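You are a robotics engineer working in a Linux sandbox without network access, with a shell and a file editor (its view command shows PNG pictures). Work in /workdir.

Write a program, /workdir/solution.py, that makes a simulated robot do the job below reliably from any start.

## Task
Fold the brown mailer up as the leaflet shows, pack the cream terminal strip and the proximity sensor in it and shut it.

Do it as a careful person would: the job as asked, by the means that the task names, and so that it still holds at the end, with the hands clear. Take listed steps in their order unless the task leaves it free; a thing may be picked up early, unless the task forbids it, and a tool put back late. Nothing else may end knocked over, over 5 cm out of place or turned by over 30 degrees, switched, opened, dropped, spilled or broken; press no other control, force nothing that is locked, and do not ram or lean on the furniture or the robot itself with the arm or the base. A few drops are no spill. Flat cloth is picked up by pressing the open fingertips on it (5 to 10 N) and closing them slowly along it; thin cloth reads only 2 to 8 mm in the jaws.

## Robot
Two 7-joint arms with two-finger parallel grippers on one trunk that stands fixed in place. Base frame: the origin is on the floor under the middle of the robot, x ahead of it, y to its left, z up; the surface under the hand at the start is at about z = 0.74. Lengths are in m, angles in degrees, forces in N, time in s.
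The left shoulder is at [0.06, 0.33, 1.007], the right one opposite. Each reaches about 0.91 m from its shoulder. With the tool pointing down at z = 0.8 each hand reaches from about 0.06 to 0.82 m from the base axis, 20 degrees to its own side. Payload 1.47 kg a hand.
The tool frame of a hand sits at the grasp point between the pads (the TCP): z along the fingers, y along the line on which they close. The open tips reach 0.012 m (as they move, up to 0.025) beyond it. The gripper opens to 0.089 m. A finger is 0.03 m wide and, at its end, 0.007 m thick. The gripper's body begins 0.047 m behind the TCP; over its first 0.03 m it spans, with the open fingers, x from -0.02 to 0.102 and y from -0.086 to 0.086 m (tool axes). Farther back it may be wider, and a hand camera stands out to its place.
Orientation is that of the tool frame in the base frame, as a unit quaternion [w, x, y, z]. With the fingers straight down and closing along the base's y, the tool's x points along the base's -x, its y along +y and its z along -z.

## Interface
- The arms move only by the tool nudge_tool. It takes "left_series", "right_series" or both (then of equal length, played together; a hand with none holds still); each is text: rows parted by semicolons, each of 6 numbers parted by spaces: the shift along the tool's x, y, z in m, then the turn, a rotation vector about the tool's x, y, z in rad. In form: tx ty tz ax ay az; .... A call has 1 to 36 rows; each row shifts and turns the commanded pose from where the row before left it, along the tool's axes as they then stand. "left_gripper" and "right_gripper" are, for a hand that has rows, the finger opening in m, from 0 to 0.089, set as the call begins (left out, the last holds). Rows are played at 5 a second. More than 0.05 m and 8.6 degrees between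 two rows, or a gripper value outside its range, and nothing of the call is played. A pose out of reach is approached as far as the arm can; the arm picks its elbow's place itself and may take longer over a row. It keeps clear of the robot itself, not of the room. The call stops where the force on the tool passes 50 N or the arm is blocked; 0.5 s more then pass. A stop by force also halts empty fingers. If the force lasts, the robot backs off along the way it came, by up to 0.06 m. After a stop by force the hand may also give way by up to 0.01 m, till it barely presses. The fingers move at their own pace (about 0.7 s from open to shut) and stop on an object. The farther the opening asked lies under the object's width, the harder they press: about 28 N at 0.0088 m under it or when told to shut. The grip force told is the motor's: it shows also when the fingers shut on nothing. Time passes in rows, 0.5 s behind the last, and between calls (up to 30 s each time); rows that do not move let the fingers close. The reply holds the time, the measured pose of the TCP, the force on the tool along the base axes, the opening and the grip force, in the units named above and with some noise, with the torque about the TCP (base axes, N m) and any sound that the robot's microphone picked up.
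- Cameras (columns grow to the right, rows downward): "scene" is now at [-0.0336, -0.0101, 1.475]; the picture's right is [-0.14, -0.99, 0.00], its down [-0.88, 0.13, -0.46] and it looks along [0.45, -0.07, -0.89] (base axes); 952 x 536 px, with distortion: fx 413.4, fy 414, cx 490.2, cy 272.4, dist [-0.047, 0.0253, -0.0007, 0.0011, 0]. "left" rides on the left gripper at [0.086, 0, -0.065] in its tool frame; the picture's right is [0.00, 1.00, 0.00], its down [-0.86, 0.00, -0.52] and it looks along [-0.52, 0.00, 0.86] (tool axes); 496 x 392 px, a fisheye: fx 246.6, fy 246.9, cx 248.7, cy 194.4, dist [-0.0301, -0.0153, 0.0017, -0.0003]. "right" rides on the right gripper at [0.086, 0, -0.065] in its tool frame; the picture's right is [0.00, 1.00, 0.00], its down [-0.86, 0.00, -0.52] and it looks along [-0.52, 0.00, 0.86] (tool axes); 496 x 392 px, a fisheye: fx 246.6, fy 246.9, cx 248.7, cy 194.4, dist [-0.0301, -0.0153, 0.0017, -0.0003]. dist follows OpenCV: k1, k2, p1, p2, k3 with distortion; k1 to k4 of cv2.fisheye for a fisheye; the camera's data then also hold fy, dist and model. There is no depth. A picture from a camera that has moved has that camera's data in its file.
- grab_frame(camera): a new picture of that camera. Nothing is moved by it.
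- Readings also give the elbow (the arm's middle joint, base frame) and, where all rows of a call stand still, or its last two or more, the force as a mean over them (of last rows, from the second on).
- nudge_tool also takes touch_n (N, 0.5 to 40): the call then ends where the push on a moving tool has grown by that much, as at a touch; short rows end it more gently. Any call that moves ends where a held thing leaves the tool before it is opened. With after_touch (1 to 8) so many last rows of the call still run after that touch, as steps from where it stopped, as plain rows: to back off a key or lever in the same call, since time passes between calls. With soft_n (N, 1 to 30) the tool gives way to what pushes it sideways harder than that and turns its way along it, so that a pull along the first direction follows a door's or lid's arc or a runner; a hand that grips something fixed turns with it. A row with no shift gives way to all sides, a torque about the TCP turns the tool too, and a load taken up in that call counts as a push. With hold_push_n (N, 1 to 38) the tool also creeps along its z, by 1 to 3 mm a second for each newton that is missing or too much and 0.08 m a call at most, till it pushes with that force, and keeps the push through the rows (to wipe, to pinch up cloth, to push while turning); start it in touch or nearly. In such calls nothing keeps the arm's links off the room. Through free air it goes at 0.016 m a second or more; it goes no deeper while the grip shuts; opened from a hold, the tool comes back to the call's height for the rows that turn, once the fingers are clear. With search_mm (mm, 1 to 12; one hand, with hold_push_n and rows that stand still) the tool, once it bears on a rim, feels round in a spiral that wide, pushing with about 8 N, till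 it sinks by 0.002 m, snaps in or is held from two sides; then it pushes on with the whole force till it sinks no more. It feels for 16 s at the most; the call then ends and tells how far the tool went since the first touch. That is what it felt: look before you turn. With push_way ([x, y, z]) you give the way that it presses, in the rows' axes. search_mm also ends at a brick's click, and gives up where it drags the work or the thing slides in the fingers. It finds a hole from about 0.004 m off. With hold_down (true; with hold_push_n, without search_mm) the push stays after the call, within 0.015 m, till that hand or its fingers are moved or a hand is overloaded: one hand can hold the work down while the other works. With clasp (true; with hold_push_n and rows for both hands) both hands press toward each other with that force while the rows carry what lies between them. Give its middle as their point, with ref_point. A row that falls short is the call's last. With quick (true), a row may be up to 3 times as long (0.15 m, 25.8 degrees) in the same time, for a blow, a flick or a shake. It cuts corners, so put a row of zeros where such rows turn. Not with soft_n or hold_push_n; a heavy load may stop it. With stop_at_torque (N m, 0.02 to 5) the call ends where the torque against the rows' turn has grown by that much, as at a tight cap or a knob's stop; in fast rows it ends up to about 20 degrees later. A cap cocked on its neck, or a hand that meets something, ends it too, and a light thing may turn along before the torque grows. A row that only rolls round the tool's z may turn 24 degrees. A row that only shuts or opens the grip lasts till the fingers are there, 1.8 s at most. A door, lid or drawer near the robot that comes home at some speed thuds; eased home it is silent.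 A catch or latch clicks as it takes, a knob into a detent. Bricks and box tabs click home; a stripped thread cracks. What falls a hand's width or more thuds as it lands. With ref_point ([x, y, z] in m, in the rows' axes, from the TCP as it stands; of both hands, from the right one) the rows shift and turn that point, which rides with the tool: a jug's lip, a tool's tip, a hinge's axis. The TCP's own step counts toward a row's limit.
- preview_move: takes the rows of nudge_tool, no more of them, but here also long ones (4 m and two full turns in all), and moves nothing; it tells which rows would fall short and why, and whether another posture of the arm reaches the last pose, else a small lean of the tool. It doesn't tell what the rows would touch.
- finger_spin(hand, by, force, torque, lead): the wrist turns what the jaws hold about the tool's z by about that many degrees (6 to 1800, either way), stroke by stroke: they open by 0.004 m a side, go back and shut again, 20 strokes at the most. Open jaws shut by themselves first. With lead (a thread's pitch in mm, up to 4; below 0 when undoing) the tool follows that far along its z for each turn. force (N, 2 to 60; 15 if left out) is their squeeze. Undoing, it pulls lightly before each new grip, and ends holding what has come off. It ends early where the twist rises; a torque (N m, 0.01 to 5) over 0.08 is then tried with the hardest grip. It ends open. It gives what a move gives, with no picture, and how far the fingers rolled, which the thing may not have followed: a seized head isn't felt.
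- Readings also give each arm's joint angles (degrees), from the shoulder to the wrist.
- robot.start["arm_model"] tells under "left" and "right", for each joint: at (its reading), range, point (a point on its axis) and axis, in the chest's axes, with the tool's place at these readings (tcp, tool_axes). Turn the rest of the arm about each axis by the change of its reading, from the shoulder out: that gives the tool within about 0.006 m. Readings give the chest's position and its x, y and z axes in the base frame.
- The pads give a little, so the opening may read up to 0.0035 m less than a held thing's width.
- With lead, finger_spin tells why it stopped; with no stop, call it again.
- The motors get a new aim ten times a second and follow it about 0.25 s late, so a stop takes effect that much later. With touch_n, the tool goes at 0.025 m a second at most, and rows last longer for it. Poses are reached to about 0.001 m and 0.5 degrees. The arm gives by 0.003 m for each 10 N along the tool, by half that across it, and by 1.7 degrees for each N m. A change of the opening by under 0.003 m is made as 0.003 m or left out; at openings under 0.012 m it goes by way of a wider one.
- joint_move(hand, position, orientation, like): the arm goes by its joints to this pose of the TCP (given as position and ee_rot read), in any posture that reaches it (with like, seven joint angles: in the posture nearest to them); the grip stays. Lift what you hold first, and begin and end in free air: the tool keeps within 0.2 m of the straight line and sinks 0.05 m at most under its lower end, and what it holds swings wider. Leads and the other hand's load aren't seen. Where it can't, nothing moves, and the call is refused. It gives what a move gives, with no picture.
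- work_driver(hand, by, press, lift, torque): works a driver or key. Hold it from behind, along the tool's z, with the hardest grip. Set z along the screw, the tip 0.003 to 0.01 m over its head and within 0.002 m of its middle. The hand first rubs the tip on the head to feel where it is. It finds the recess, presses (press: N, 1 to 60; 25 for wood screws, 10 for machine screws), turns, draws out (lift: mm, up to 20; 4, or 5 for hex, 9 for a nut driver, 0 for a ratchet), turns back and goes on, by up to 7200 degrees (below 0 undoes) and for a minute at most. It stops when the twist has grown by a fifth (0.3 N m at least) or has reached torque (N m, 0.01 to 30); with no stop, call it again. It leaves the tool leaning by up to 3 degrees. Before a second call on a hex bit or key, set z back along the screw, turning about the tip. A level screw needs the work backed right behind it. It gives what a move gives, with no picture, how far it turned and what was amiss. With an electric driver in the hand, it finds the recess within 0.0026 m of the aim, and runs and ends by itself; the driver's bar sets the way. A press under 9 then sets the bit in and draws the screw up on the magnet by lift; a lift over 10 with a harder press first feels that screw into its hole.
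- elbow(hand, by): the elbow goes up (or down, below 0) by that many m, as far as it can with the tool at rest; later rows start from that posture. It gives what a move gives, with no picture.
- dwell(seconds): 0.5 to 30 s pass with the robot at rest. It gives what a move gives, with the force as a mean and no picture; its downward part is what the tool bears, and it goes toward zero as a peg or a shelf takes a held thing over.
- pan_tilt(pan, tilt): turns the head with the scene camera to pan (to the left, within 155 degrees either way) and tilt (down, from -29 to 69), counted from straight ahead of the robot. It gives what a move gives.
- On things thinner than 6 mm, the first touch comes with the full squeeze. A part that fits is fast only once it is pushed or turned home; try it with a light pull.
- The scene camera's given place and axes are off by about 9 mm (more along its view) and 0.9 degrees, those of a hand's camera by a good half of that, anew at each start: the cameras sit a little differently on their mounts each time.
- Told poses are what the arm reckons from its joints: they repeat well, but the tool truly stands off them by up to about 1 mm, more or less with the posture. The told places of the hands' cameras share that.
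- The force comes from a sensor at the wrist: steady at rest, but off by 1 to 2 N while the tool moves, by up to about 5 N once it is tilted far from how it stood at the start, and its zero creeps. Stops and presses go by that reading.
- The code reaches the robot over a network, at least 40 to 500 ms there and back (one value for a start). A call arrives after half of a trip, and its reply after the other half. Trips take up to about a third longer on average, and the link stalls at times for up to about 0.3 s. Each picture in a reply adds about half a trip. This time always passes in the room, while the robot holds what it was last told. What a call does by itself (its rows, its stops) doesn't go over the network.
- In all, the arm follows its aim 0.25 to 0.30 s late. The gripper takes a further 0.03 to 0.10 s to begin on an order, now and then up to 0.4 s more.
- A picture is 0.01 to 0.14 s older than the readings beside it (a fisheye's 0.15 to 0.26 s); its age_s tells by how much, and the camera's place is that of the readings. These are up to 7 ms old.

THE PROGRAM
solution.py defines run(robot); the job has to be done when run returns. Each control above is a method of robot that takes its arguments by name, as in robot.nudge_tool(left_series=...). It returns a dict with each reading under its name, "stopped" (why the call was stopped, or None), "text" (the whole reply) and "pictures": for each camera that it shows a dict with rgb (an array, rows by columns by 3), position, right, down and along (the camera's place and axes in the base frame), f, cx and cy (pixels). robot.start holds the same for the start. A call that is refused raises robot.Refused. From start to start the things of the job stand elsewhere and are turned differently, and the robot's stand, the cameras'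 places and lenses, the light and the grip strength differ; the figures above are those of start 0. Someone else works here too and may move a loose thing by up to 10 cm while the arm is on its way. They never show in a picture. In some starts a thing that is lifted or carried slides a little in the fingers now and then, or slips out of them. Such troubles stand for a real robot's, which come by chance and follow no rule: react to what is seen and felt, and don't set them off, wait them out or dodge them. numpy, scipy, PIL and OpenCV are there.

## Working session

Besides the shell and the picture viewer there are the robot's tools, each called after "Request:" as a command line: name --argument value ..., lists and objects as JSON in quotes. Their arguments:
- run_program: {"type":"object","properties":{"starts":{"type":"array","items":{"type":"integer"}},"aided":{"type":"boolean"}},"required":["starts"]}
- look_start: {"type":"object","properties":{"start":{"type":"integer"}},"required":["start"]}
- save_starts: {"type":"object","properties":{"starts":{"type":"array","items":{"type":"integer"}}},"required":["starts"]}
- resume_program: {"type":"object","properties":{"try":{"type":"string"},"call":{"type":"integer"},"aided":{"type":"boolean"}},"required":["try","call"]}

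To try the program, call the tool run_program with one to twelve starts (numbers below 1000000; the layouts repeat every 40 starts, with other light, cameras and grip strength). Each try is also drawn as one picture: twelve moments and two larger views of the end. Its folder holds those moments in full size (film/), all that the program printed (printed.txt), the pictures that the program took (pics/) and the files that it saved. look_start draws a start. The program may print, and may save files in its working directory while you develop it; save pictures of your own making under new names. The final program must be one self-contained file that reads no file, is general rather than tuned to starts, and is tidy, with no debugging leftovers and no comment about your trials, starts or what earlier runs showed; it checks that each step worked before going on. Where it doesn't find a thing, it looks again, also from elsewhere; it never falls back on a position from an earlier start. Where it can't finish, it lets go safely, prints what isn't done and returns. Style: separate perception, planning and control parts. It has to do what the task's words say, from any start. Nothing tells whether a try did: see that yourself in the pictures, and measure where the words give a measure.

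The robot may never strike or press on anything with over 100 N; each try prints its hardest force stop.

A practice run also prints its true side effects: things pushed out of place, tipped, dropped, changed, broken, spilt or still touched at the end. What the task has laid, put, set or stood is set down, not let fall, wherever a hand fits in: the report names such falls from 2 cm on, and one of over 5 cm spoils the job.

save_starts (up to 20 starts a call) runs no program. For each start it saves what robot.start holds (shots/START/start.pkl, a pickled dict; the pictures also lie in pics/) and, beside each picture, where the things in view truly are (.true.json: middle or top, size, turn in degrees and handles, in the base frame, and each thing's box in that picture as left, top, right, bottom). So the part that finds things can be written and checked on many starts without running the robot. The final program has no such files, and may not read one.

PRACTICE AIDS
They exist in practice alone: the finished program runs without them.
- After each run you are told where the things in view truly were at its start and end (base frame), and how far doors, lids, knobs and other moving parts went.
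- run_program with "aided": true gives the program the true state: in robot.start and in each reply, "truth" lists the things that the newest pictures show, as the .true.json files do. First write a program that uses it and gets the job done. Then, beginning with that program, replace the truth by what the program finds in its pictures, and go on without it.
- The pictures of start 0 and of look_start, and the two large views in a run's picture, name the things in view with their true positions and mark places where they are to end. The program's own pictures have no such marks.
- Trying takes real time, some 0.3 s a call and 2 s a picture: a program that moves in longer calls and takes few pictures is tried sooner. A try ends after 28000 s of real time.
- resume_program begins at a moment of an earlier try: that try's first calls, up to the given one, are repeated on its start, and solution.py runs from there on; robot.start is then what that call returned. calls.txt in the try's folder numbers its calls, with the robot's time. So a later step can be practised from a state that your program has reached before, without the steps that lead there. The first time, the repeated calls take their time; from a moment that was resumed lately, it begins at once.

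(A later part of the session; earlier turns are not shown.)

```bash
cd /workdir; cat src/d_ways.py src/e_postures.py
```

```text
# ======================================================================================
# Planning: the ways of the tool, in the mailer's frame
#
# A way is a dict of legs, each a list of poses, in the order in which they are travelled.
# ======================================================================================

NEAR, OUTWARD, FAR, INWARD = 0, -90, 180, 90
NEAR_JAW = np.array([-1, 0, 0])
FINGER_END = np.array([(x, y, z) for x in (-15, 15) for y, z in ((0, 0), (4, 0), (7, -4))], float)
BACK_CREASE = np.array([HALF_DEPTH, 0, CARD / 2])
UPRIGHT = {"front": 90, "back": 90}
OVERBEND = 140
FULL_OPENING = 88.0


def aim(side, camera, lean=0.0, pitch=0.0):
    """Fingers down with the camera on the named side; the wrist leans outward and pitches toward the lid."""
    return rx(-side * lean) @ ry(pitch) @ rz(side * camera) @ np.diag([-1.0, 1.0, -1.0])


def finger_length(opening):
    """How far the fingertips, which swing on links, reach beyond the TCP."""
    return 24.5 + np.sqrt(55 ** 2 - (opening / 2 - 9) ** 2) - np.sqrt(55 ** 2 - 9 ** 2)


def tips_at(point, rotation, opening=0.0, jaw=(0, 0, 0)):
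    """The pose with the middle between the fingertips at a point, or else the tip that lies toward jaw."""
    offset = (0, np.sign(rotation[:, 1] @ jaw) * opening / 2, finger_length(opening))
    return pose_of(np.asarray(point) - rotation @ offset, rotation)


def pushing(panel, spot, folds, rotation, opening=0.0):
    """The pose in which the shut fingers, or the near one of the open, touch a spot on a panel's outside."""
    pose = panel_poses(folds)[panel]
    signs = [np.sign(rotation[:, 1] @ NEAR_JAW)] if opening else [-1, 1]
    corners = np.vstack([FINGER_END * (1, sign, 1) for sign in signs])
    sunk = (corners @ rotation.T @ pose[:3, 2]).max()
    return tips_at(apply(pose, (*spot, -sunk)), rotation, opening, NEAR_JAW)


def pinching(panel, spot, folds, rotation):
    """The pose that pinches a spot; the rotation is the tool's for the panel standing upright."""
    pose = panel_poses(folds)[panel]
    return tips_at(apply(pose, (*spot, CARD / 2)), pose[:3, :3] @ ry(90 * np.sign(spot[0])) @ rotation)


def ways_to_survey(side):
    """Three places from which a hand's camera sees the blank from different sides."""
    return [{f"view {camera}": [tips_at((0, side * 50, 240), aim(side, camera, 12), FULL_OPENING)] for camera in (25, 110, 195)}]


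def way_to_press(point, rotation):
    """Down with shut fingers on a point."""
    pose = tips_at(point, rotation)
    pose = shifted(pose, (0, 0, abs(rotation[2, :2]) @ (15, 4)))
    return {"approach": [shifted(pose, (0, 0, 60)), shifted(pose, (0, 0, 12))], "touch": [shifted(pose, (0, 0, -6))],
            "leave": [shifted(pose, (0, 0, 60))]}


def ways_to_hold_back_wall(side):
    return [way_to_press((98, side * 8, CARD), aim(side, FAR, lean, pitch)) for pitch, lean in ((16, 25), (10, 25), (6, 35))]


def ways_to_hold_outer_wall(side):
    return [way_to_press((0, side * 143, CARD), aim(side, OUTWARD, 30))]


def ways_to_hold_wall_top(side):
    return [way_to_press((-32, side * 87.5, SIDE_HEIGHT), aim(side, FAR, 45))]


LIFT_OPENING, SCOOP_OPENING = 40, 70
LIFT_ANGLES = (0, 10, 24, 38, 52)
LIFT_RETURN, RAISED = 36, 88


def front_edge(tilt):
    """The middle of the front wall's free edge when the floor is tilted up about the back crease."""
    return apply(about(BACK_CREASE, ry(tilt)), (-FRONT_EDGE, 0, CARD / 2))


def front_pinch(side, camera, tilt, wall, lean=15):
    """The pinch on the front wall, which stands at the angle wall while the floor is tilted."""
    pose = pinching("front", (-HALF_DEPTH - 31, side * 27), {"front": wall - tilt}, aim(side, camera, lean))
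    return about(BACK_CREASE, ry(tilt)) @ pose


def way_to_drag(side, camera, goal):
    """Drags the mailer by its upright front wall to the pose goal and overbends that wall there."""
    def pinch(wall):
        return goal @ front_pinch(side, camera, 0, wall)

    return {"drag": [shifted(pose, (0, 0, 3)) for pose in (front_pinch(side, camera, 0, RAISED), pinch(RAISED))] + [pinch(RAISED)],
            "bend": [pinch(wall) for wall in span(RAISED, OVERBEND, 4)],
            "ease": [pinch(wall) for wall in span(OVERBEND, 82, 4)],
            "leave": [shifted(pinch(82), (-8, 0, 60))]}


def ways_to_lift(side, goal):
    """Lifts the front edge by friction, gets a pad behind it, pinches the wall and rocks the floor down."""
    def way(camera):
        def pad(x, z):
            return tips_at((x, side * 27, z), aim(side, camera, pitch=-5), LIFT_OPENING, NEAR_JAW)

        def rub(tilt):
            return shifted(pad(-FRONT_EDGE, 0.3), front_edge(tilt) - front_edge(0))

        def scoop(tilt):
            rotation = aim(side, camera, pitch=-15)
            point = front_edge(tilt) + (-2, side * 27, 0) + (12 + tilt / 4.5) * rotation[:, 2]
            return tips_at(point, rotation, SCOOP_OPENING, NEAR_JAW)

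        legs = {"approach": [pad(-108, 60), pad(-108, 12)], "touch": [pad(-108, -3)],
                "seat": [pad(-108, 8), pad(-125, 8), pad(-125, 0.3), pad(-FRONT_EDGE - 1, 0.3)]}
        for low, high in zip(LIFT_ANGLES, LIFT_ANGLES[1:]):
            legs[f"lift {high}"] = [rub(tilt) for tilt in np.linspace(low, high, 11)[1:]]
        behind = shifted(scoop(10), (-14, 0, 0))
        return {**legs,
                "lower": [rub(tilt) for tilt in span(LIFT_ANGLES[-1], LIFT_RETURN, 2)],
                "free": [shifted(rub(LIFT_RETURN), (-45, 0, 5))],
                "scoop": [shifted(behind, (0, 0, 80)), behind] + [scoop(tilt) for tilt in span(7, 74, 3)],
                "pinch": [front_pinch(side, camera, RAISED, RAISED, 0)],
                "rock": [front_pinch(side, camera, tilt, RAISED, (RAISED - tilt) * 15 / (RAISED - 45)) for tilt in span(RAISED, 45, 3)],
                "lay": [front_pinch(side, camera, tilt, RAISED) for tilt in span(45, 0, 3)],
                **way_to_drag(side, camera, goal)}

    return [way(OUTWARD), way(INWARD)]


def ways_to_bend_back_wall(side, rest):
    """Hooks behind the tuck's edge, brings the lid upright, slides down behind it and overbends the wall."""
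    def way(camera, lean, swing):
        def hook(angle):
            edge = BACK_CREASE + ry(-angle) @ (TUCK_EDGE - HALF_DEPTH, side * 35, 0)
            rotation = ry(max(0, angle - 70) / 2) @ rz(side * swing * np.clip((85 - angle) / 40, 0, 1)) @ aim(side, camera, lean)
            return tips_at(edge + (8 + abs(rotation[0, :2]) @ (15, 5), 0, -26), rotation)

        def push(angle, radius, pitch):
            return pushing("back", (HALF_DEPTH + radius, side * 10), {"back": angle}, ry(pitch) @ aim(side, camera, lean))

        first = hook(rest - 7)
        return {"approach": [shifted(first, (-40, side * 140, 70)), shifted(first, (0, side * 110, 15)), first],
                "raise": [hook(angle) for angle in span(rest - 7, 100, 3)] + [push(105, 180, 15), push(106, 52, 15)],
                "bend": [push(angle, 52, 15 - (angle - 106) / 2) for angle in span(106, OVERBEND, 3)],
                "ease": [push(angle, 52, 15 - (angle - 106) / 2) for angle in span(OVERBEND, 106, 4)]
                + [push(106, 190, 15)] + [shifted(hook(angle), (0, 0, -8)) for angle in span(106, 70, 4)],
                "leave": [shifted(hook(70), (5, 0, 60))]}

    return [way(camera, lean, swing) for lean, swing in ((20, 0), (35, 22)) for camera in (OUTWARD, INWARD)]


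def ways_to_pinch_front(side, wall):
    def pinch(angle, radius):
        return pinching("front", (-HALF_DEPTH - radius, side * 27), {"front": angle}, aim(side, OUTWARD, 20))

    return [{"approach": [pinch(wall, 110), pinch(wall, 30)], "set": [pinch(89.5, 29.5)], "leave": [pinch(87, 110)]}]


def ways_to_pinch_tuck(side, wall):
    def pinch(angle, radius):
        return pinching("back", (HALF_DEPTH + radius, side * 40), {"back": angle}, aim(side, OUTWARD, 20))

    return [{"approach": [pinch(wall, 262), pinch(wall, 195)],
             "set": [pinch(angle, 195) for angle in span(wall, 91, 2)] + [pinch(91, 193.5)],
             "leave": [pinch(88, 262)]}]


def ways_to_fold_ears(side, folds):
    def way(camera):
        legs = {}
        for wall, end in (("back", 1), ("front", -1)):
            ear = f"{NAME[side]} {wall} ear"
            swing = (15 if end > 0 else 0) if camera == NEAR else (0 if end > 0 else -12)
            rotation = rz(side * swing) @ aim(side, camera, 55)

            def push(angle):
                return pushing(ear, (end * (HALF_DEPTH + 26), side * (EAR_Y + 30)), {**folds, ear: angle}, rotation)

            outside = (0, side * 55, 22)
            legs[f"bend {wall}"] = [shifted(push(-20), outside)] + [push(angle) for angle in span(-26, 148, 6)]
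            legs[f"ease {wall}"] = [push(angle) for angle in span(148, 70, 8)] + [shifted(push(70), outside)]
        return legs

    return [way(NEAR), way(FAR)]


def rolled(side, pose, angle):
    """A hand's pose once it has tipped the mailer, about the crease on its own side, by an angle."""
    return shifted(about(np.array([0, side * 95.0, CARD / 2]), rx(-side * angle)) @ pose, (0, 0, min(angle / 4, 1.5)))


TIPPED = 13
ROLL_IN = ((60, 41, 52, 18), (55, 44, 46, 15), (49, 48, 40, 12), (42, 54, 33, 9), (35, 61, 27.5, 6),
           (29, 67, 24, 3), (23, 72.5, 23.5, 0), (17, 78.5, 24.5, 0), (4, 87.8, 26.5, 0))


def ways_to_roll_in(side):
    """Raises a side wall from below, rolls its inner wall in between the jaws and presses it home."""
    def way(camera, x, pitch):
        def tip(y, z, lean, opening=0):
            rotation = aim(side, camera, lean, pitch)
            return tips_at((x, side * y, z), rotation, opening, (0, -side, 0))

        def top(z):
            return shifted(tip(89.8, z, 0), (-x - 15, 0, -15 * cos_sin(pitch)[1]))

        return {"approach": [tip(255, 100, 55), tip(255, 48, 55)],
                "under": [tip(196, 44, 55), tip(192, 52, 55)],
                "raise": [tip(172, 77, 55), tip(140, 98, 50)],
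                "over": [tip(y, z, lean, 60) for y, z, lean in ((142, 98, 50), (97, 110, 42), (68, 104, 34), (50, 88, 27), (42, 68, 20))],
                "roll": [tip(y, z, lean, opening) for opening, y, z, lean in ROLL_IN],
                "clear": [tip(89.8, 88, 0), top(80)], "press": [top(58)], "leave": [top(110)]}

    return [way(NEAR, -5, -10), way(FAR, -20, -20)]


WING_OPENING = 56
WING_SQUEEZE = ((36, 50), (20, 52), (3, 55))


def ways_to_fold_wing(side):
    """Sweeps a wing round with the near finger and squeezes it against the lid."""
    rotation, wing = aim(side, INWARD, 78), f"{NAME[side]} wing"

    def push(angle):
        return pushing(wing, (178, side * (WING_Y + 40)), {**UPRIGHT, wing: angle}, rotation, WING_OPENING)

    def jaws(x, y, opening):
        return tips_at((x, side * y, 123 + (y - 48) / 5), rotation, opening)

    return [{"bend": [shifted(push(-20), (0, side * 45, 10))] + [push(angle) for angle in span(-25, 135, 5)],
             "squeeze": [jaws(x, 48, opening) for opening, x in WING_SQUEEZE],
             "leave": [jaws(50, 50, 24), jaws(50, 110, 24), jaws(55, 160, 24)]}]


def ways_to_fold_tuck(side):
    def pinch(angle, y=50):
        return pinching("tuck", (TUCK_CREASE + 44, side * y), {**UPRIGHT, "tuck": angle}, aim(side, OUTWARD, 86))

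    return [{"approach": [pinch(0, 130), pinch(0)], "set": [shifted(pinch(0), (0, 0, -1))],
             "bend": [pinch(angle) for angle in span(0, 122, 4)],
             "ease": [pinch(angle) for angle in span(122, 74, 4)], "leave": [pinch(74, 140)]}]


STRADDLE_OPENING, TUCKED_IN = 50, 69


def ways_to_lower_lid(side):
    """Straddles the corner of lid and tuck, bends the tuck in and lowers the lid till the tuck is inside."""
    def way(lean):
        def push(lid, tuck, pitch, radius=43):
            rotation = ry(pitch) @ aim(side, OUTWARD, lean)
            return pushing("tuck", (TUCK_CREASE + radius, side * 25), {**UPRIGHT, "lid": lid, "tuck": tuck},
                           rotation, STRADDLE_OPENING)

        last = push(TUCKED_IN, 114, 25 - 0.9 * TUCKED_IN, 38)
        return {"approach": [shifted(push(0, 55, 10), (0, 0, 50)), push(0, 55, 10)],
                "bend": [push(0, tuck, 10 + 0.6 * max(0, tuck - 90)) for tuck in span(55, 114, 4)],
                "lower": [push(lid, 114, 25 - 0.9 * lid, 43 - max(0, lid - 64)) for lid in span(0, TUCKED_IN, 2.5)],
                "free": [shifted(last, (-8, 0, 4))], "leave": [shifted(last, (-48, side * 20, 75))]}

    return [way(0), way(15)]


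def way_to_press_lid(side):
    def push(lid):
        rotation = ry(90 - lid) @ aim(side, FAR, 30)
        return pushing("lid", (TUCK_CREASE - 15, side * 50), {**UPRIGHT, "lid": lid}, rotation)

    return {"approach": [tips_at((-32, side * 115, 105), aim(side, FAR, 45)),
                         tips_at((-30, side * 110, 135), aim(side, FAR, 30)), push(54)],
            "touch": [push(72)], "press": [push(lid) for lid in span(72, 90, 2)], "leave": [shifted(push(90), (0, 0, 50))]}


# ======================================================================================
# Planning: where to work, and the postures of the arms
# ======================================================================================

def choose_work_place(table, mailer):
    """A place for the mailer in easy reach, with room for its flaps, for the hands and for the drag there."""
    def area_within(points, frame, boxes):
        x, y = abs((points - frame[:2, 3]) @ frame[:2, :2]).T
        return np.any([(x < depth) & (y < width) for depth, width in boxes], axis=0).sum() * WORKSPACE.cell ** 2

    def cost(place):
        drag = [blend(mailer.frame, place.frame, share) for share in (0.25, 0.5, 0.75)]
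        swept = sum(area_within(table.low, frame, [(64, 232), (100, 146)]) for frame in drag)
        crowded = area_within(table.low, place.frame, [(75, 245), (135, 190)]) + area_within(table.tall, place.frame, [(215, 170), (110, 330)])
        cramped = area_within(table.tall, place.frame, [(245, 200), (110, 470)])
        awkward = ((place.x - 475) / 35) ** 2 + (place.y / 90) ** 2 + (place.yaw / 6) ** 2
        return awkward + swept / 200 + crowded / 100 + cramped / 3000

    first = max(410, table.edge + HALF_DEPTH + 22)
    return min((Mailer(x, y, yaw) for x in first + np.arange(0, 110, 12) for y in range(-180, 181, 15) for yaw in (-6, 0, 6)), key=cost)


ARM_RADII = np.array([60, 60, 62, 55, 50, 50, 55, 48, 45, 50, 42, 28])
HEAD_POST = (-70.0, 0.0, 40.0)


class Arm:
    """An arm's kinematics, for many postures at once."""

    def __init__(self, start, side):
        model = start["arm_model"][NAME[side]]
        chest = pose_of(1000 * np.array(start["chest position"]), np.array(start["chest axes"]).T)
        axes = np.array(model["axis"]) @ chest[:3, :3].T
        self.zero, self.limits = np.array(model["at"]), np.array(model["range"])
        self.points = apply(chest, 1000 * np.array(model["point"]))
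        self.axes = axes / np.linalg.norm(axes, axis=1, keepdims=True)
        self.tool = chest @ pose_of(1000 * np.array(model["tcp"]), Rotation.from_matrix(np.array(model["tool_axes"]).T).as_matrix())

    def chain(self, joints):
        """The tool's position and rotation, and the point and axis of each joint."""
        rotation, shift, points, axes = np.tile(np.eye(3), (len(joints), 1, 1)), 0, [], []
        for point, axis, change in zip(self.points, self.axes, np.radians(joints - self.zero).T):
            points.append(rotation @ point + shift)
            axes.append(rotation @ axis)
            rotation = rotation @ Rotation.from_rotvec(np.outer(change, axis)).as_matrix()
            shift = points[-1] - rotation @ point
        return rotation @ self.tool[:3, 3] + shift, rotation @ self.tool[:3, :3], np.stack(points, 1), np.stack(axes, 1)

    def solve(self, joints, pose, rounds):
        """Moves postures to a pose by the least turn of the joints, as the robot does; also gives their miss."""
        for left in range(rounds, -1, -1):
            position, rotation, points, axes = self.chain(joints)
            miss = np.c_[pose[:3, 3] - position, 300 * rotvec(pose[:3, :3] @ rotation.transpose(0, 2, 1))]
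            if not left:
                return joints, np.linalg.norm(miss, axis=1)
            effect = np.concatenate([np.cross(axes, position[:, None] - points), 300 * axes], axis=2)
            change = np.degrees(effect @ np.linalg.solve(effect.transpose(0, 2, 1) @ effect + 20 * np.eye(6), miss[..., None]))[..., 0]
            change /= np.maximum(1, abs(change).max(axis=1, keepdims=True) / 20)
            joints = np.clip(joints + change, *self.limits.T)

    def postures(self, pose):
        """A spread of the postures that reach a pose."""
        seeds = [(shoulder, 20, twist, 100, forearm, 70, roll) for shoulder in range(-90, 91, 30)
                 for twist in (-70, -25, 25, 70) for forearm in (-60, 60) for roll in (-110, 0, 110)]
        joints, miss = self.solve(np.array(seeds, float), pose, 25)
        joints = joints[miss < 1]
        return joints[np.unique(np.round(joints / 25), axis=0, return_index=True)[1]]

    def balls(self, joints):
        """The middles of the balls, of ARM_RADII, that stand for the arm from the upper arm to the camera."""
        position, rotation, points, axes = self.chain(joints)
        shoulder, upper, elbow, wrist = points[:, 0], points[:, 2], points[:, 3], points[:, 4]
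        fore = wrist + axes[:, 4] * ((elbow - wrist) * axes[:, 4]).sum(axis=1, keepdims=True)
        hand = [position + rotation @ spot for spot in ((0, 0, -247), (0, 0, -175), (0, 0, -100), (0, 0, -35), (88, 0, -82))]
        return np.stack([(shoulder + upper) / 2, upper, elbow, 0.8 * fore + 0.2 * wrist, 0.55 * fore + 0.45 * wrist,
                         0.3 * fore + 0.7 * wrist, wrist, *hand], axis=1)


@dataclass(frozen=True)
class Option:
    """A way, with the pose and the posture at home from which to set out on it."""
    cost: float
    way: dict
    home: np.ndarray
    joints: np.ndarray


class Planner:
    """Chooses among ways, and the posture in which to begin one, by following them through in thought."""

    def __init__(self, start):
        self.arms = {side: Arm(start, side) for side in NAME}
        self.room, self.middle = (-650.0, 650.0), 0.0
        posts = [((*arm.points[0, :2], 68.0), TABLE_Z + 290) for arm in self.arms.values()] + [(HEAD_POST, TABLE_Z + 760)]
        self.body = np.array([(x, y, z, radius) for (x, y, radius), top in posts for z in np.arange(TABLE_Z, top, 55)])

    def home(self, side, rotation):
        """The hand's pose out at its own side, where the arm can change its posture freely."""
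        y = np.clip(side * max(300, side * self.middle + 390), self.room[0] + 240, self.room[1] - 240)
        return pose_of((*((410, y) + 120 * rotation[:2, 2]), TABLE_Z + 320), rotation)

    def strain(self, side, joints, other):
        """How near postures come to the joints' limits, the robot itself, the table and its ends."""
        arm = self.arms[side]
        balls = arm.balls(joints)
        others = np.c_[self.arms[-side].balls(other[None])[0], ARM_RADII]

        def clearance(things, first):
            distance = np.linalg.norm(balls[:, first:, None] - things[:, :3], axis=3)
            return (distance - ARM_RADII[first:, None] - things[:, 3]).min(axis=(1, 2))

        low, high = self.room
        inside = (np.minimum(balls[..., 1] - low, high - balls[..., 1]) - ARM_RADII).min(axis=1)
        height = (balls[:, :7, 2] - ARM_RADII[:7]).min(axis=1) - TABLE_Z
        margin = np.minimum(joints - arm.limits[:, 0], arm.limits[:, 1] - joints).min(axis=1)
        wants = np.c_[(50 - clearance(self.body, 2)) / 25, (30 - clearance(others, 0)) / 15, (40 - inside) / 20,
                      (150 - height) / 50, (20 - margin) / 8, (45 - joints[:, 3]) / 15, (25 - joints[:, 5]) / 15]
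        return (np.maximum(wants, 0) ** 2).sum(axis=1)

    def swing(self, side, start, joints, other):
        """The cost of going by the joints from start to each of several postures."""
        shares = np.linspace(0, 1, 11)[:, None, None]
        between = (start + shares * (joints - start)).reshape(-1, 7)
        track = self.arms[side].chain(between)[0].reshape(len(shares), -1, 3)
        detour = track - (track[0] + shares * (track[-1] - track[0]))
        wants = np.maximum([(np.linalg.norm(detour, axis=2) - 90) / 40, (-detour[..., 2] - 20) / 15], 0)
        strain = self.strain(side, between, other).reshape(len(shares), -1)
        return ((wants ** 2).sum(axis=0) + strain)[1:].max(axis=0) + np.linalg.norm(joints - start, axis=1) / 1000

    def follow(self, side, joints, poses, other):
        """The cost, for each of several postures at the first pose, of going on through the others; their ends."""
        worst, travel = np.zeros(len(joints)), np.zeros(len(joints))
        for pose in densify(poses[0], poses[1:], 40, 10):
            moved, miss = self.arms[side].solve(joints, pose, 3)
            travel += np.linalg.norm(moved - joints, axis=1)
            joints = moved
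            worst = np.maximum(worst, self.strain(side, joints, other) + 2 * miss)
        return worst + travel / 600, joints

    def options(self, side, ways, frame, start, others):
        """The options for going one of the ways from the posture start, best first; earlier ways are liked better.

        others tells how the other arm stands, from which leg on; None names the way out from home.
        """
        found = []
        for number, way in enumerate(ways):
            poses = [frame @ pose for leg in way.values() for pose in leg]
            home = self.home(side, poses[0][:3, :3])
            postures = joints = self.arms[side].postures(home)
            if not len(postures):
                continue
            other, stretch = others[None], [home]
            costs = self.swing(side, start, postures, other) + number / 2
            for name, leg in way.items():
                if name in others:
                    cost, joints = self.follow(side, joints, stretch, other)
                    costs, other, stretch = costs + cost, others[name], stretch[-1:]
                stretch += [frame @ pose for pose in leg]
            cost, joints = self.follow(side, joints, stretch + [self.home(side, poses[-1][:3, :3])], other)
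            costs += cost + self.swing(side, joints, postures, other) / 2
            found += [Option(cost, way, home, posture) for cost, posture in zip(costs, postures)]
        return sorted(found, key=lambda option: option.cost)

    def posture_at(self, side, option, frame, leg, other):
        """The posture that an option has come to at the end of its first leg or so."""
        poses = [option.home] + [frame @ pose for pose in option.way[leg]]
        return self.follow(side, option.joints[None], poses, other)[1][0]
```

```bash
cd /workdir; cat src/f_control.py src/g_job.py; cat dev/hook.py
```

```text
# ======================================================================================
# Control
# ======================================================================================

ROWS_A_CALL = 36


class Rig:
    """Turns poses into the robot's calls and keeps its latest readings."""

    def __init__(self, robot):
        self.robot, self.readings, self.clicks = robot, robot.start, 0
        self.aims = {side: self.pose(side) for side in NAME}

    def read(self, side, name):
        return np.array(self.readings[f"{NAME[side]}_{name}"])

    def pose(self, side):
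        w, x, y, z = self.read(side, "ee_rot")
        return pose_of(1000 * self.read(side, "position"), Rotation.from_quat([x, y, z, w]).as_matrix())

    def opening(self, side):
        return 1000 * float(self.read(side, "opening"))

    def force(self, side):
        return self.read(side, "wrist_force")

    def joints(self, side):
        return self.read(side, "joint angles")

    def call(self, control, **arguments):
        """Runs one of the robot's controls and gives why it stopped, or None."""
        try:
            self.readings = getattr(self.robot, control)(**arguments)
        except self.robot.Refused as refusal:
            raise Failed(f"the robot refused {control}: {refusal}") from refusal
        self.clicks += sum(line.count("click") for line in self.readings["text"].splitlines() if line.startswith("heard"))
        return self.readings["stopped"]

    def picture(self, camera):
        return self.robot.grab_frame(camera=camera)["pictures"][camera]

    def wait(self, seconds):
        self.call("dwell", seconds=seconds)

    def settle(self, side):
        """Reckons further rows from where the tool is measured to be."""
        self.aims[side] = self.pose(side)

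    def play(self, side, poses, grip=None, **options):
        """Plays one row for each pose and gives why the hand stopped, or None."""
        if grip is not None:
            options[f"{NAME[side]}_gripper"] = grip / 1000
        for first in range(0, len(poses), ROWS_A_CALL):
            part = poses[first:first + ROWS_A_CALL]
            steps = [np.linalg.solve(before, after) for before, after in zip([self.aims[side]] + part, part)]
            rows = [" ".join(f"{value:.6f}" for value in (*step[:3, 3] / 1000, *rotvec(step[:3, :3]))) for step in steps]
            stopped = self.call("nudge_tool", **{f"{NAME[side]}_series": "; ".join(rows)}, **options)
            self.aims[side] = part[-1]
            if "out of reach" in self.readings["text"]:
                stopped = stopped or (gap(self.pose(side), part[-1])[0] > 10 and "the pose is out of reach")
                self.settle(side)
            if stopped:
                self.settle(side)
                return stopped
        return None

    def move(self, side, poses, grip=None, step=20.0, turn_step=6.0):
        """Goes through poses. A flap that leaves the open jaws is no reason to stop."""
        way = densify(self.aims[side], poses, step, turn_step)
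        for _ in range(3):
            stopped = self.play(side, way, grip)
            if not stopped:
                return
            if "left the tool" not in stopped:
                break
            nearest = int(np.argmin([sum(gap(self.aims[side], pose)) for pose in way]))
            way = densify(self.aims[side], way[nearest:], step + 1, turn_step + 1)
        raise Failed(f"the {NAME[side]} hand was held up: {stopped}")

    def grip(self, side, opening):
        self.play(side, [self.aims[side]] * 2, opening)

    def touch(self, side, poses, force, step=2.5):
        """Goes gently through poses till the push has grown by force; tells whether it did."""
        return bool(self.play(side, densify(self.aims[side], poses, step, 3), touch_n=force))

    def push(self, side, poses, force, way, **options):
        """Plays rows while the tool keeps up a push along a way given in the base frame."""
        along = self.aims[side][:3, :3].T @ way / np.linalg.norm(way)
        return self.play(side, poses, hold_push_n=float(force), push_way=along.tolist(), **options)

    def press_down(self, side, force):
        """Keeps pressing down where the tool is, while the other hand works."""
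        self.push(side, [self.aims[side]] * 5, force, (0, 0, -1), hold_down=True)
        self.settle(side)

    def swing(self, side, pose, joints):
        """Goes to a pose by the joints, into the posture nearest to the one given."""
        x, y, z, w = Rotation.from_matrix(pose[:3, :3]).as_quat().tolist()
        stopped = self.call("joint_move", hand=NAME[side], position=(pose[:3, 3] / 1000).tolist(),
                            orientation=[w, x, y, z], like=joints.tolist())
        self.settle(side)
        if stopped:
            raise Failed(f"the {NAME[side]} arm was held up: {stopped}")


class Trip:
    """A hand on a way, which is laid out in a frame."""

    def __init__(self, rig, side, way, frame):
        self.rig, self.side, self.way, self.frame = rig, side, way, frame

    def poses(self, *legs):
        return [self.frame @ pose for leg in legs for pose in self.way[leg]]

    def go(self, *legs, **options):
        self.rig.move(self.side, self.poses(*legs), **options)

    def grip(self, opening):
        """Sets the jaws and gives the opening that they come to."""
        self.rig.grip(self.side, opening)
        return self.rig.opening(self.side)

    def touch(self, leg, force):
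        """Feels along a leg; gives how far above its end the touch came, or None."""
        poses = self.poses(leg)
        if self.rig.touch(self.side, poses, force):
            return self.rig.pose(self.side)[2, 3] - poses[-1][2, 3]
        return None


# ======================================================================================
# The job
# ======================================================================================

TRIES = 3
SET_TIME = 12
WORST_COST = 25


def holds_card(opening):
    return CARD - 1.6 < opening < CARD + 2.5


class Job:
    """The steps of the leaflet, each checked before the next begins."""

    def __init__(self, robot):
        self.rig, self.sight, self.planner = Rig(robot), Sight(), Planner(robot.start)
        self.mailer = self.table = None

    # ---- Looking

    def look(self, camera):
        return self.sight.view(camera, self.rig.picture(camera))

    def find_mailer(self, creases=(), hands=()):
        """Looks where the mailer is now and how far the named creases are bent; gives how far it has moved."""
        sight, before = self.sight, self.mailer
        views = [self.look(camera) for camera in ("scene", *(NAME[side] for side in hands))]
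        mailer = sight.fit(views, before, creases=creases, reaches=(16, 8, 4, 2) if creases else (8, 4, 2))
        if sight.agreement(views[0], mailer) < 0.85:
            rough = sight.search(views[0], sight.search(views[0], before, range(-48, 49, 6)), range(-6, 7, 3))
            mailer = max(mailer, sight.fit(views, rough, creases=creases), key=lambda guess: sight.agreement(views[0], guess))
        if sight.agreement(views[0], mailer) < 0.6:
            raise Failed("the mailer is not seen in the shape that it should have")
        self.mailer = mailer
        distance, angle = gap(before.frame, mailer.frame)
        return distance + 2 * angle

    # ---- Going out and coming home

    def options(self, side, ways, frame=None, others=None):
        frame = self.mailer.frame if frame is None else frame
        return self.planner.options(side, ways, frame, self.rig.joints(side), {None: self.rig.joints(-side), **(others or {})})

    def set_out(self, side, ways, opening, frame=None, others=None):
        """Chooses a way and swings the arm, at home, into the posture for it."""
        trouble = "no posture suits its way"
        for option in self.options(side, ways, frame, others)[:4]:
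            if option.cost < WORST_COST:
                try:
                    self.rig.swing(side, option.home, option.joints)
                except Failed as failure:
                    trouble = failure
                    continue
                self.rig.grip(side, opening)
                return Trip(self.rig, side, option.way, self.mailer.frame if frame is None else frame)
        raise Failed(f"the {NAME[side]} hand cannot set out: {trouble}")

    def go_home(self, side):
        self.rig.settle(side)
        self.rig.move(side, [self.planner.home(side, self.rig.pose(side)[:3, :3])], step=40, turn_step=8)

    def let_go(self, trip, opening=None):
        if opening:
            trip.grip(opening)
        self.rig.settle(trip.side)
        trip.go("leave")
        self.go_home(trip.side)

    def nearer_hand(self):
        return LEFT if self.mailer.y >= 0 else RIGHT

    def approach(self, side, make_ways, opening):
        """Brings a hand up to the loose mailer, and starts afresh if that has been moved meanwhile."""
        for _ in range(TRIES):
            trip = self.set_out(side, make_ways(), opening)
            self.rig.move(side, trip.poses("approach")[:1], step=35)
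            if self.find_mailer() < 12:
                trip.frame = self.mailer.frame
                trip.go("approach")
                return trip
            self.go_home(side)
            self.find_mailer()
        raise Failed("the mailer does not lie still")

    def hold_down(self, side, make_ways, force):
        for _ in range(TRIES):
            trip = self.approach(side, make_ways, 0)
            height = trip.touch("touch", 3)
            if height is not None and height < 11:
                self.rig.press_down(side, force)
                if self.find_mailer() < 6:
                    return trip
            self.let_go(trip)
            self.find_mailer()
        raise Failed(f"the {NAME[side]} hand does not get the mailer under its fingers")

    def pinch(self, side, make_ways, opening):
        for _ in range(TRIES):
            trip = self.approach(side, make_ways, opening)
            if holds_card(trip.grip(0)):
                trip.go("set", step=10, turn_step=3)
                return trip
            self.let_go(trip, opening)
            self.find_mailer(("front", "back"), NAME)
        raise Failed(f"the {NAME[side]} hand does not get the card between its fingers")

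    def pinch_front(self, side):
        trip = self.pinch(side, lambda: ways_to_pinch_front(side, self.mailer.folds["front"]), 36)
        self.mailer = self.mailer.folded({"front": 89.5})
        self.find_mailer(("back",))
        return trip

    # ---- The steps

    def survey(self):
        """Finds the blank and, from several sides, how the cameras sit."""
        rig, sight = self.rig, self.sight
        for side in NAME:
            pose = rig.pose(side)
            rig.move(side, [shifted(pose, (0, 0, max(0, TABLE_Z + 300 - pose[2, 3])))], FULL_OPENING)
            self.go_home(side)
        for pan, tilt in ((0, 58), (-25, 55), (25, 55), (0, 40)):
            rig.call("pan_tilt", pan=pan, tilt=tilt)
            view = self.look("scene")
            self.mailer = sight.fit([view], sight.search(view, Mailer(450, 0, 0), range(-75, 76, 3)), 30)
            if sight.agreement(view, self.mailer) > 0.6:
                break
        else:
            raise Failed("the blank is not found")
        self.planner.middle = self.mailer.y
        self.planner.room = sight.survey_table(view, self.mailer).ends
        for side in NAME:
            self.go_home(side)

        for _ in range(TRIES):
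            views = [self.look("scene")]
            for side in NAME:
                trip = self.set_out(side, ways_to_survey(side), FULL_OPENING, pose_of((min(self.mailer.x + 20, 520), self.mailer.y, TABLE_Z)))
                for leg in trip.way:
                    trip.go(leg, step=45, turn_step=8)
                    views.append(self.look(NAME[side]))
                self.go_home(side)
            views.append(self.look("scene"))
            mailer = sight.fit(views, self.mailer, 30, calibrate=True, reaches=(24, 12, 6, 3, 2))
            if min(sight.agreement(view, mailer) for view in views) > 0.85:
                self.mailer, self.table = mailer, sight.survey_table(views[-1], mailer)
                return
            sight.mounts = Sight().mounts
            self.find_mailer()
        raise Failed("the pictures of the blank do not agree")

    def lift_front_edge(self, trip):
        """Rubs the front edge up with one fingertip, which presses toward the held back crease."""
        rig, side = self.rig, trip.side
        trip.go("approach", grip=LIFT_OPENING)
        height = trip.touch("touch", 2)
        if height is None or height > 12:
            return False
        frame, trip.frame = trip.frame, shifted(trip.frame, (0, 0, height - 2 * CARD))
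        trip.go("seat", step=4)
        rig.wait(0.5)
        zero = rig.force(side)

        def rub(poses, tilt, force):
            way = frame[:3, :3] @ ry(tilt) @ (1, 0, 0)
            rig.push(side, poses, max(1, force - zero @ way), way)

        rub([rig.aims[side]] * 5, 0, 5)
        for low, high in zip(LIFT_ANGLES, LIFT_ANGLES[1:]):
            rub(trip.poses(f"lift {high}"), (low + high) / 2 + 4, 5)
        rub(trip.poses("lower"), (LIFT_ANGLES[-1] + LIFT_RETURN) / 2 + 2, 3)
        rig.settle(side)
        trip.go("free")
        trip.frame = frame
        return True

    def choose_lifter(self, goal):
        """The hand that had better lift the front edge while the other holds the back wall."""
        def cost(side):
            joints, frame = self.rig.joints(side), self.mailer.frame
            hold = self.options(-side, ways_to_hold_back_wall(-side))[0]
            holding = self.planner.posture_at(-side, hold, frame, "approach", joints)
            others = {None: holding, "lay": hold.joints}
            return hold.cost + self.options(side, ways_to_lift(side, np.linalg.solve(frame, goal.frame)), others=others)[0].cost

        return min(NAME, key=cost)

    def raise_front_wall(self):
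        rig, goal = self.rig, choose_work_place(self.table, self.mailer)
        side = self.choose_lifter(goal)
        parked = rig.joints(-side)
        for _ in range(TRIES):
            holder = self.hold_down(-side, lambda: ways_to_hold_back_wall(-side), 25)
            trip = self.set_out(side, ways_to_lift(side, np.linalg.solve(self.mailer.frame, goal.frame)), LIFT_OPENING, others={"lay": parked})
            if self.lift_front_edge(trip):
                trip.go("scoop", grip=SCOOP_OPENING, step=15)
                trip.go("pinch", step=6, turn_step=3)
                if holds_card(trip.grip(0)):
                    break
                trip.grip(SCOOP_OPENING)
            rig.move(side, [shifted(rig.aims[side], (0, 0, 60))])
            self.go_home(side)
            self.let_go(holder)
            self.find_mailer()
        else:
            raise Failed("the front edge does not come up")
        rig.wait(SET_TIME)
        trip.go("rock")
        self.let_go(holder)
        trip.go("lay")
        trip.go("drag", step=10, turn_step=3)
        trip.go("bend")
        rig.wait(SET_TIME)
        trip.go("ease")
        self.planner.middle = goal.y
        self.let_go(trip, 30)
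        self.go_home(-side)
        self.mailer = goal.folded({"front": 83, "back": 37})
        self.find_mailer(("front", "back"), [side])

    def raise_back_wall(self):
        side = self.nearer_hand()
        holder = self.hold_down(-side, lambda: ways_to_hold_outer_wall(-side), 20)
        for _ in range(TRIES):
            trip = self.set_out(side, ways_to_bend_back_wall(side, self.mailer.folds["back"]), 0)
            trip.go("approach")
            trip.go("raise", step=10)
            trip.go("bend")
            self.rig.wait(SET_TIME)
            trip.go("ease", step=12)
            self.let_go(trip)
            self.mailer = self.mailer.folded({"back": 77})
            self.find_mailer(("front", "back"), [side])
            if self.mailer.folds["back"] > 62:
                self.let_go(holder)
                return
        raise Failed("the back wall does not stay up")

    def fold_ears(self, side):
        trip = self.set_out(side, ways_to_fold_ears(side, self.mailer.folds), 0)
        for wall in ("back", "front"):
            self.rig.move(side, trip.poses(f"bend {wall}")[:1], step=30)
            trip.go(f"bend {wall}", step=12)
            self.rig.wait(SET_TIME)
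            trip.go(f"ease {wall}")
            self.mailer = self.mailer.folded({f"{NAME[side]} {wall} ear": 88})
        self.go_home(side)

    def roll_in(self, side, holder):
        """Raises a side wall and rolls its inner wall in till its tabs click home."""
        rig, level = self.rig, self.rig.aims[holder.side]
        trip = self.set_out(side, ways_to_roll_in(side), 0)

        def tip_mailer(angles):
            pose = np.linalg.solve(trip.frame, level)
            rig.move(holder.side, [trip.frame @ rolled(holder.side, pose, angle) for angle in angles])

        tip_mailer(span(0, TIPPED, 1.5))
        trip.go("approach", step=30)
        trip.go("under", step=10)
        tip_mailer(span(TIPPED, 0, 1.5))
        trip.go("raise", step=8)
        rig.move(side, trip.poses("over")[:1], ROLL_IN[0][0])
        trip.go("over", step=6)
        rig.wait(10)
        clicks = rig.clicks
        for (opening, *_), pose in zip(ROLL_IN, trip.poses("roll")):
            rig.move(side, [pose], opening, step=4)
        for _ in range(TRIES):
            trip.grip(18)
            if trip.grip(4) < 10.5:
                break
        trip.grip(22)
        rig.move(side, trip.poses("clear")[:1])
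        trip.go("clear", grip=0)
        height = trip.touch("press", 20)
        self.let_go(trip)
        name = NAME[side]
        self.mailer = self.mailer.folded({f"{name} outer": 90, f"{name} top": 80, f"{name} inner": 99, "front": 89, "back": 88,
                                          f"{name} front ear": 90, f"{name} back ear": 90})
        if rig.clicks == clicks:
            raise Failed(f"the {name} side wall does not click home")

    def fold_sides(self):
        first = -self.nearer_hand()
        holder = self.pinch_front(first)
        self.fold_ears(-first)
        former, holder = holder, self.pinch(-first, lambda: ways_to_pinch_tuck(-first, self.mailer.folds["back"]), 70)
        self.let_go(former, 36)
        self.mailer = self.mailer.folded({"front": 83, "back": 91})
        self.find_mailer(("front",))
        self.fold_ears(first)
        self.roll_in(first, holder)
        self.let_go(holder, 50)
        self.find_mailer()
        holder = self.pinch_front(first)
        self.roll_in(-first, holder)
        self.let_go(holder, 36)
        self.find_mailer()

    def give_up(self):
        pass


def run(robot):
    job = Job(robot)
    steps = [("find the blank", job.survey), ("fold the front wall up", job.raise_front_wall),
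             ("fold the back wall up", job.raise_back_wall), ("fold the ears and the side walls in", job.fold_sides)]
    for number, (_, step) in enumerate(steps):
        try:
            step()
        except Failed as failure:
            job.give_up()
            print(f"Stopped: {failure}. Not done: {'; '.join(what for what, _ in steps[number:])}.")
            return
    print("The mailer is folded, packed and shut.")


# ---- dev only
import pickle, sys, time, base64, traceback
np.set_printoptions(suppress=True, precision=1, linewidth=200)
SHORT = {'front wall':'F','back wall':'B','left front ear':'lfe','right front ear':'rfe','left back ear':'lbe','right back ear':'rbe','left outer wall':'lo','right outer wall':'ro','left wall top':'lt','right wall top':'rt','left inner wall':'li','right inner wall':'ri','lid':'lid','left lid wing':'lw','right lid wing':'rw','tuck flap':'tuck'}
class D: job = None; lines = []; truth = {}; states = {}; shown = {}; n = 0; base = 0; pics = []
def log(*a): D.lines.append(' '.join(str(v) for v in a))
def take(rep):
    for t in rep.get('truth') or []: D.truth[t['name']] = t
def tstate(full=False):
    m = D.truth.get('brown mailer')
    if not m: return ''
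    s = 'T(%.0f %.0f z%.0f y%.1f t%.0f)' % (1000 * m['centre'][0], 1000 * m['centre'][1], 1000 * m['centre'][2] - 741, (m['yaw'] + 180) % 180 - 90, m['tilt'])
    for k, v in SHORT.items():
        t = D.truth.get('brown mailer ' + k)
        if t and (abs(t['now'] - D.shown.get(v, 0)) > 1.5 or (full and abs(t['now']) > 1.5)):
            s += ' %s=%.0f' % (v, t['now']); D.shown[v] = t['now']
    for k in ('cream terminal strip', 'proximity sensor'):
        t = D.truth.get(k)
        if t and (np.abs(np.array(t['centre']) - D.shown.get(k, 0)).max() > .0025):
            s += ' %s(%.0f %.0f z%.0f y%.0f t%.0f)' % (k.split()[-1], *(1000 * np.array(t['centre']) - (0, 0, 740)), t['yaw'], t['tilt']); D.shown[k] = np.array(t['centre'])
    return s
def where():
    names = []
    f = sys._getframe(2)
    while f and len(names) < 9:
        me = f.f_locals.get('self')
        if isinstance(me, Trip) and f.f_code.co_name in ('go', 'touch'): names.append('+'.join(f.f_locals.get('legs') or [f.f_locals.get('leg')]))
        elif isinstance(me, Job): names.append(f.f_code.co_name); break
        f = f.f_back
    return '/'.join(reversed(names))
_call = Rig.call
def call(self, control, **a):
    try: r = _call(self, control, **a)
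    except Failed as f: log('REFUSED', f); raise
    finally: D.n += 1
    take(self.readings)
    side = LEFT if ('left_series' in a or a.get('hand') == 'left') else RIGHT if ('right_series' in a or a.get('hand') == 'right') else getattr(D, 'side', LEFT)
    D.side = side
    p = self.pose(side); tip = apply(p, (0, 0, finger_length(min(self.opening(side), 89))))
    fr = D.job.mailer.frame if D.job and D.job.mailer else np.eye(4)
    heard = [l for l in self.readings['text'].splitlines() if l.startswith('heard')]
    log('%3d %5.0fs %-26s %s %-4s p%s o%.1f f%s' % (D.base + D.n, self.readings['time_s'], where(), NAME[side][0], control[:4], apply(np.linalg.inv(fr), tip), self.opening(side), fr[:3, :3].T @ self.force(side)), tstate(), ('STOP ' + str(r)[:90]) if r else '', *heard)
    return r
Rig.call = call
def picture(self, camera):
    rep = self.robot.grab_frame(camera=camera); D.n += 1; take(rep)
    D.pics.append((D.base + D.n, camera, {k: (v[::1] if k == 'rgb' else v) for k, v in rep['pictures'][camera].items()}, dict(D.truth), D.job.mailer))
    return rep['pictures'][camera]
Rig.picture = picture
_find = Job.find_mailer
def find(self, *a, **k):
    t = time.process_time(); r = _find(self, *a, **k); m = self.mailer; T = D.truth.get('brown mailer')
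    err = ' err(%.1f %.1f %.1f)' % (m.x - 1000 * T['centre'][0], m.y - 1000 * T['centre'][1], m.yaw - ((T['yaw'] + 180) % 180 - 90)) if T else ''
    log('%3d    FIND %.1f %.1f %.1f moved %.1f%s ag %.2f cpu %.1f' % (D.base + D.n, m.x, m.y, m.yaw, r, err, D.ag, time.process_time() - t), ' '.join('%s=%.0f' % (c, m.folds[c]) for c in (a[0] if a else ())), tstate())
    return r
Job.find_mailer = find
_ag = Sight.agreement
def ag(self, *a):
    D.ag = _ag(self, *a); return D.ag
Sight.agreement = ag
_set = Job.set_out
def set_out(self, side, ways, *a, **k):
    keep = Planner.options
    def spy(*b, **c):
        o = keep(*b, **c); D.best = o[0] if o else None; return o
    Planner.options = spy
    try: return _set(self, side, ways, *a, **k)
    finally:
        Planner.options = keep
        if D.best: log('       PLAN', NAME[side], 'way', [w is D.best.way for w in ways].index(True), 'cost %.1f' % D.best.cost, D.best.joints.round())
Job.set_out = set_out
def wrap(name):
    f = getattr(Job, name)
    def g(self, *a, **k):
        if name in SKIP: return
        log('==', name, a); r = f(self, *a, **k)
        m = self.mailer
        D.states[name] = (D.base + D.n, self.sight.mounts, self.sight.casts, (m.x, m.y, m.yaw, m.folds), vars(self.table), self.planner.middle, self.planner.room)
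        log('== done', name, 'call', D.base + D.n, tstate(True))
        if name == UNTIL: raise Failed('dev stop')
        return r
    setattr(Job, name, g)
STEPS = [n for n in ('survey', 'raise_front_wall', 'raise_back_wall', 'fold_sides', 'pack', 'fold_flaps', 'shut') if hasattr(Job, n)]
SKIP = STEPS[:STEPS.index(AFTER) + 1] if AFTER else []
for n in STEPS: wrap(n)
_init = Job.__init__
def init(self, robot):
    if AFTER:
        model, st = pickle.loads(base64.b64decode(STATE))
        robot.start.update({k: v for k, v in model.items() if k not in robot.start or k == 'arm_model'})
    _init(self, robot); D.job = self; take(robot.start)
    D.model = {k: robot.start[k] for k in ('arm_model', 'chest position', 'chest axes')}
    if AFTER:
        D.base, self.sight.mounts, self.sight.casts, m, t, self.planner.middle, self.planner.room = st
        self.mailer, self.table = Mailer(*m), Table(**t)
Job.__init__ = init
_run = run
def run(robot):
    try: _run(robot)
    except Exception: log(traceback.format_exc()); print(traceback.format_exc()[-600:])
    finally:
        open('log.txt', 'w').write('\n'.join(D.lines) + '\n')
        pickle.dump((D.model, D.states), open('states.pkl', 'wb'))
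        pickle.dump([(n, c, p, t, m and (m.x, m.y, m.yaw, m.folds)) for n, c, p, t, m in D.pics], open('pics.pkl', 'wb'))
```

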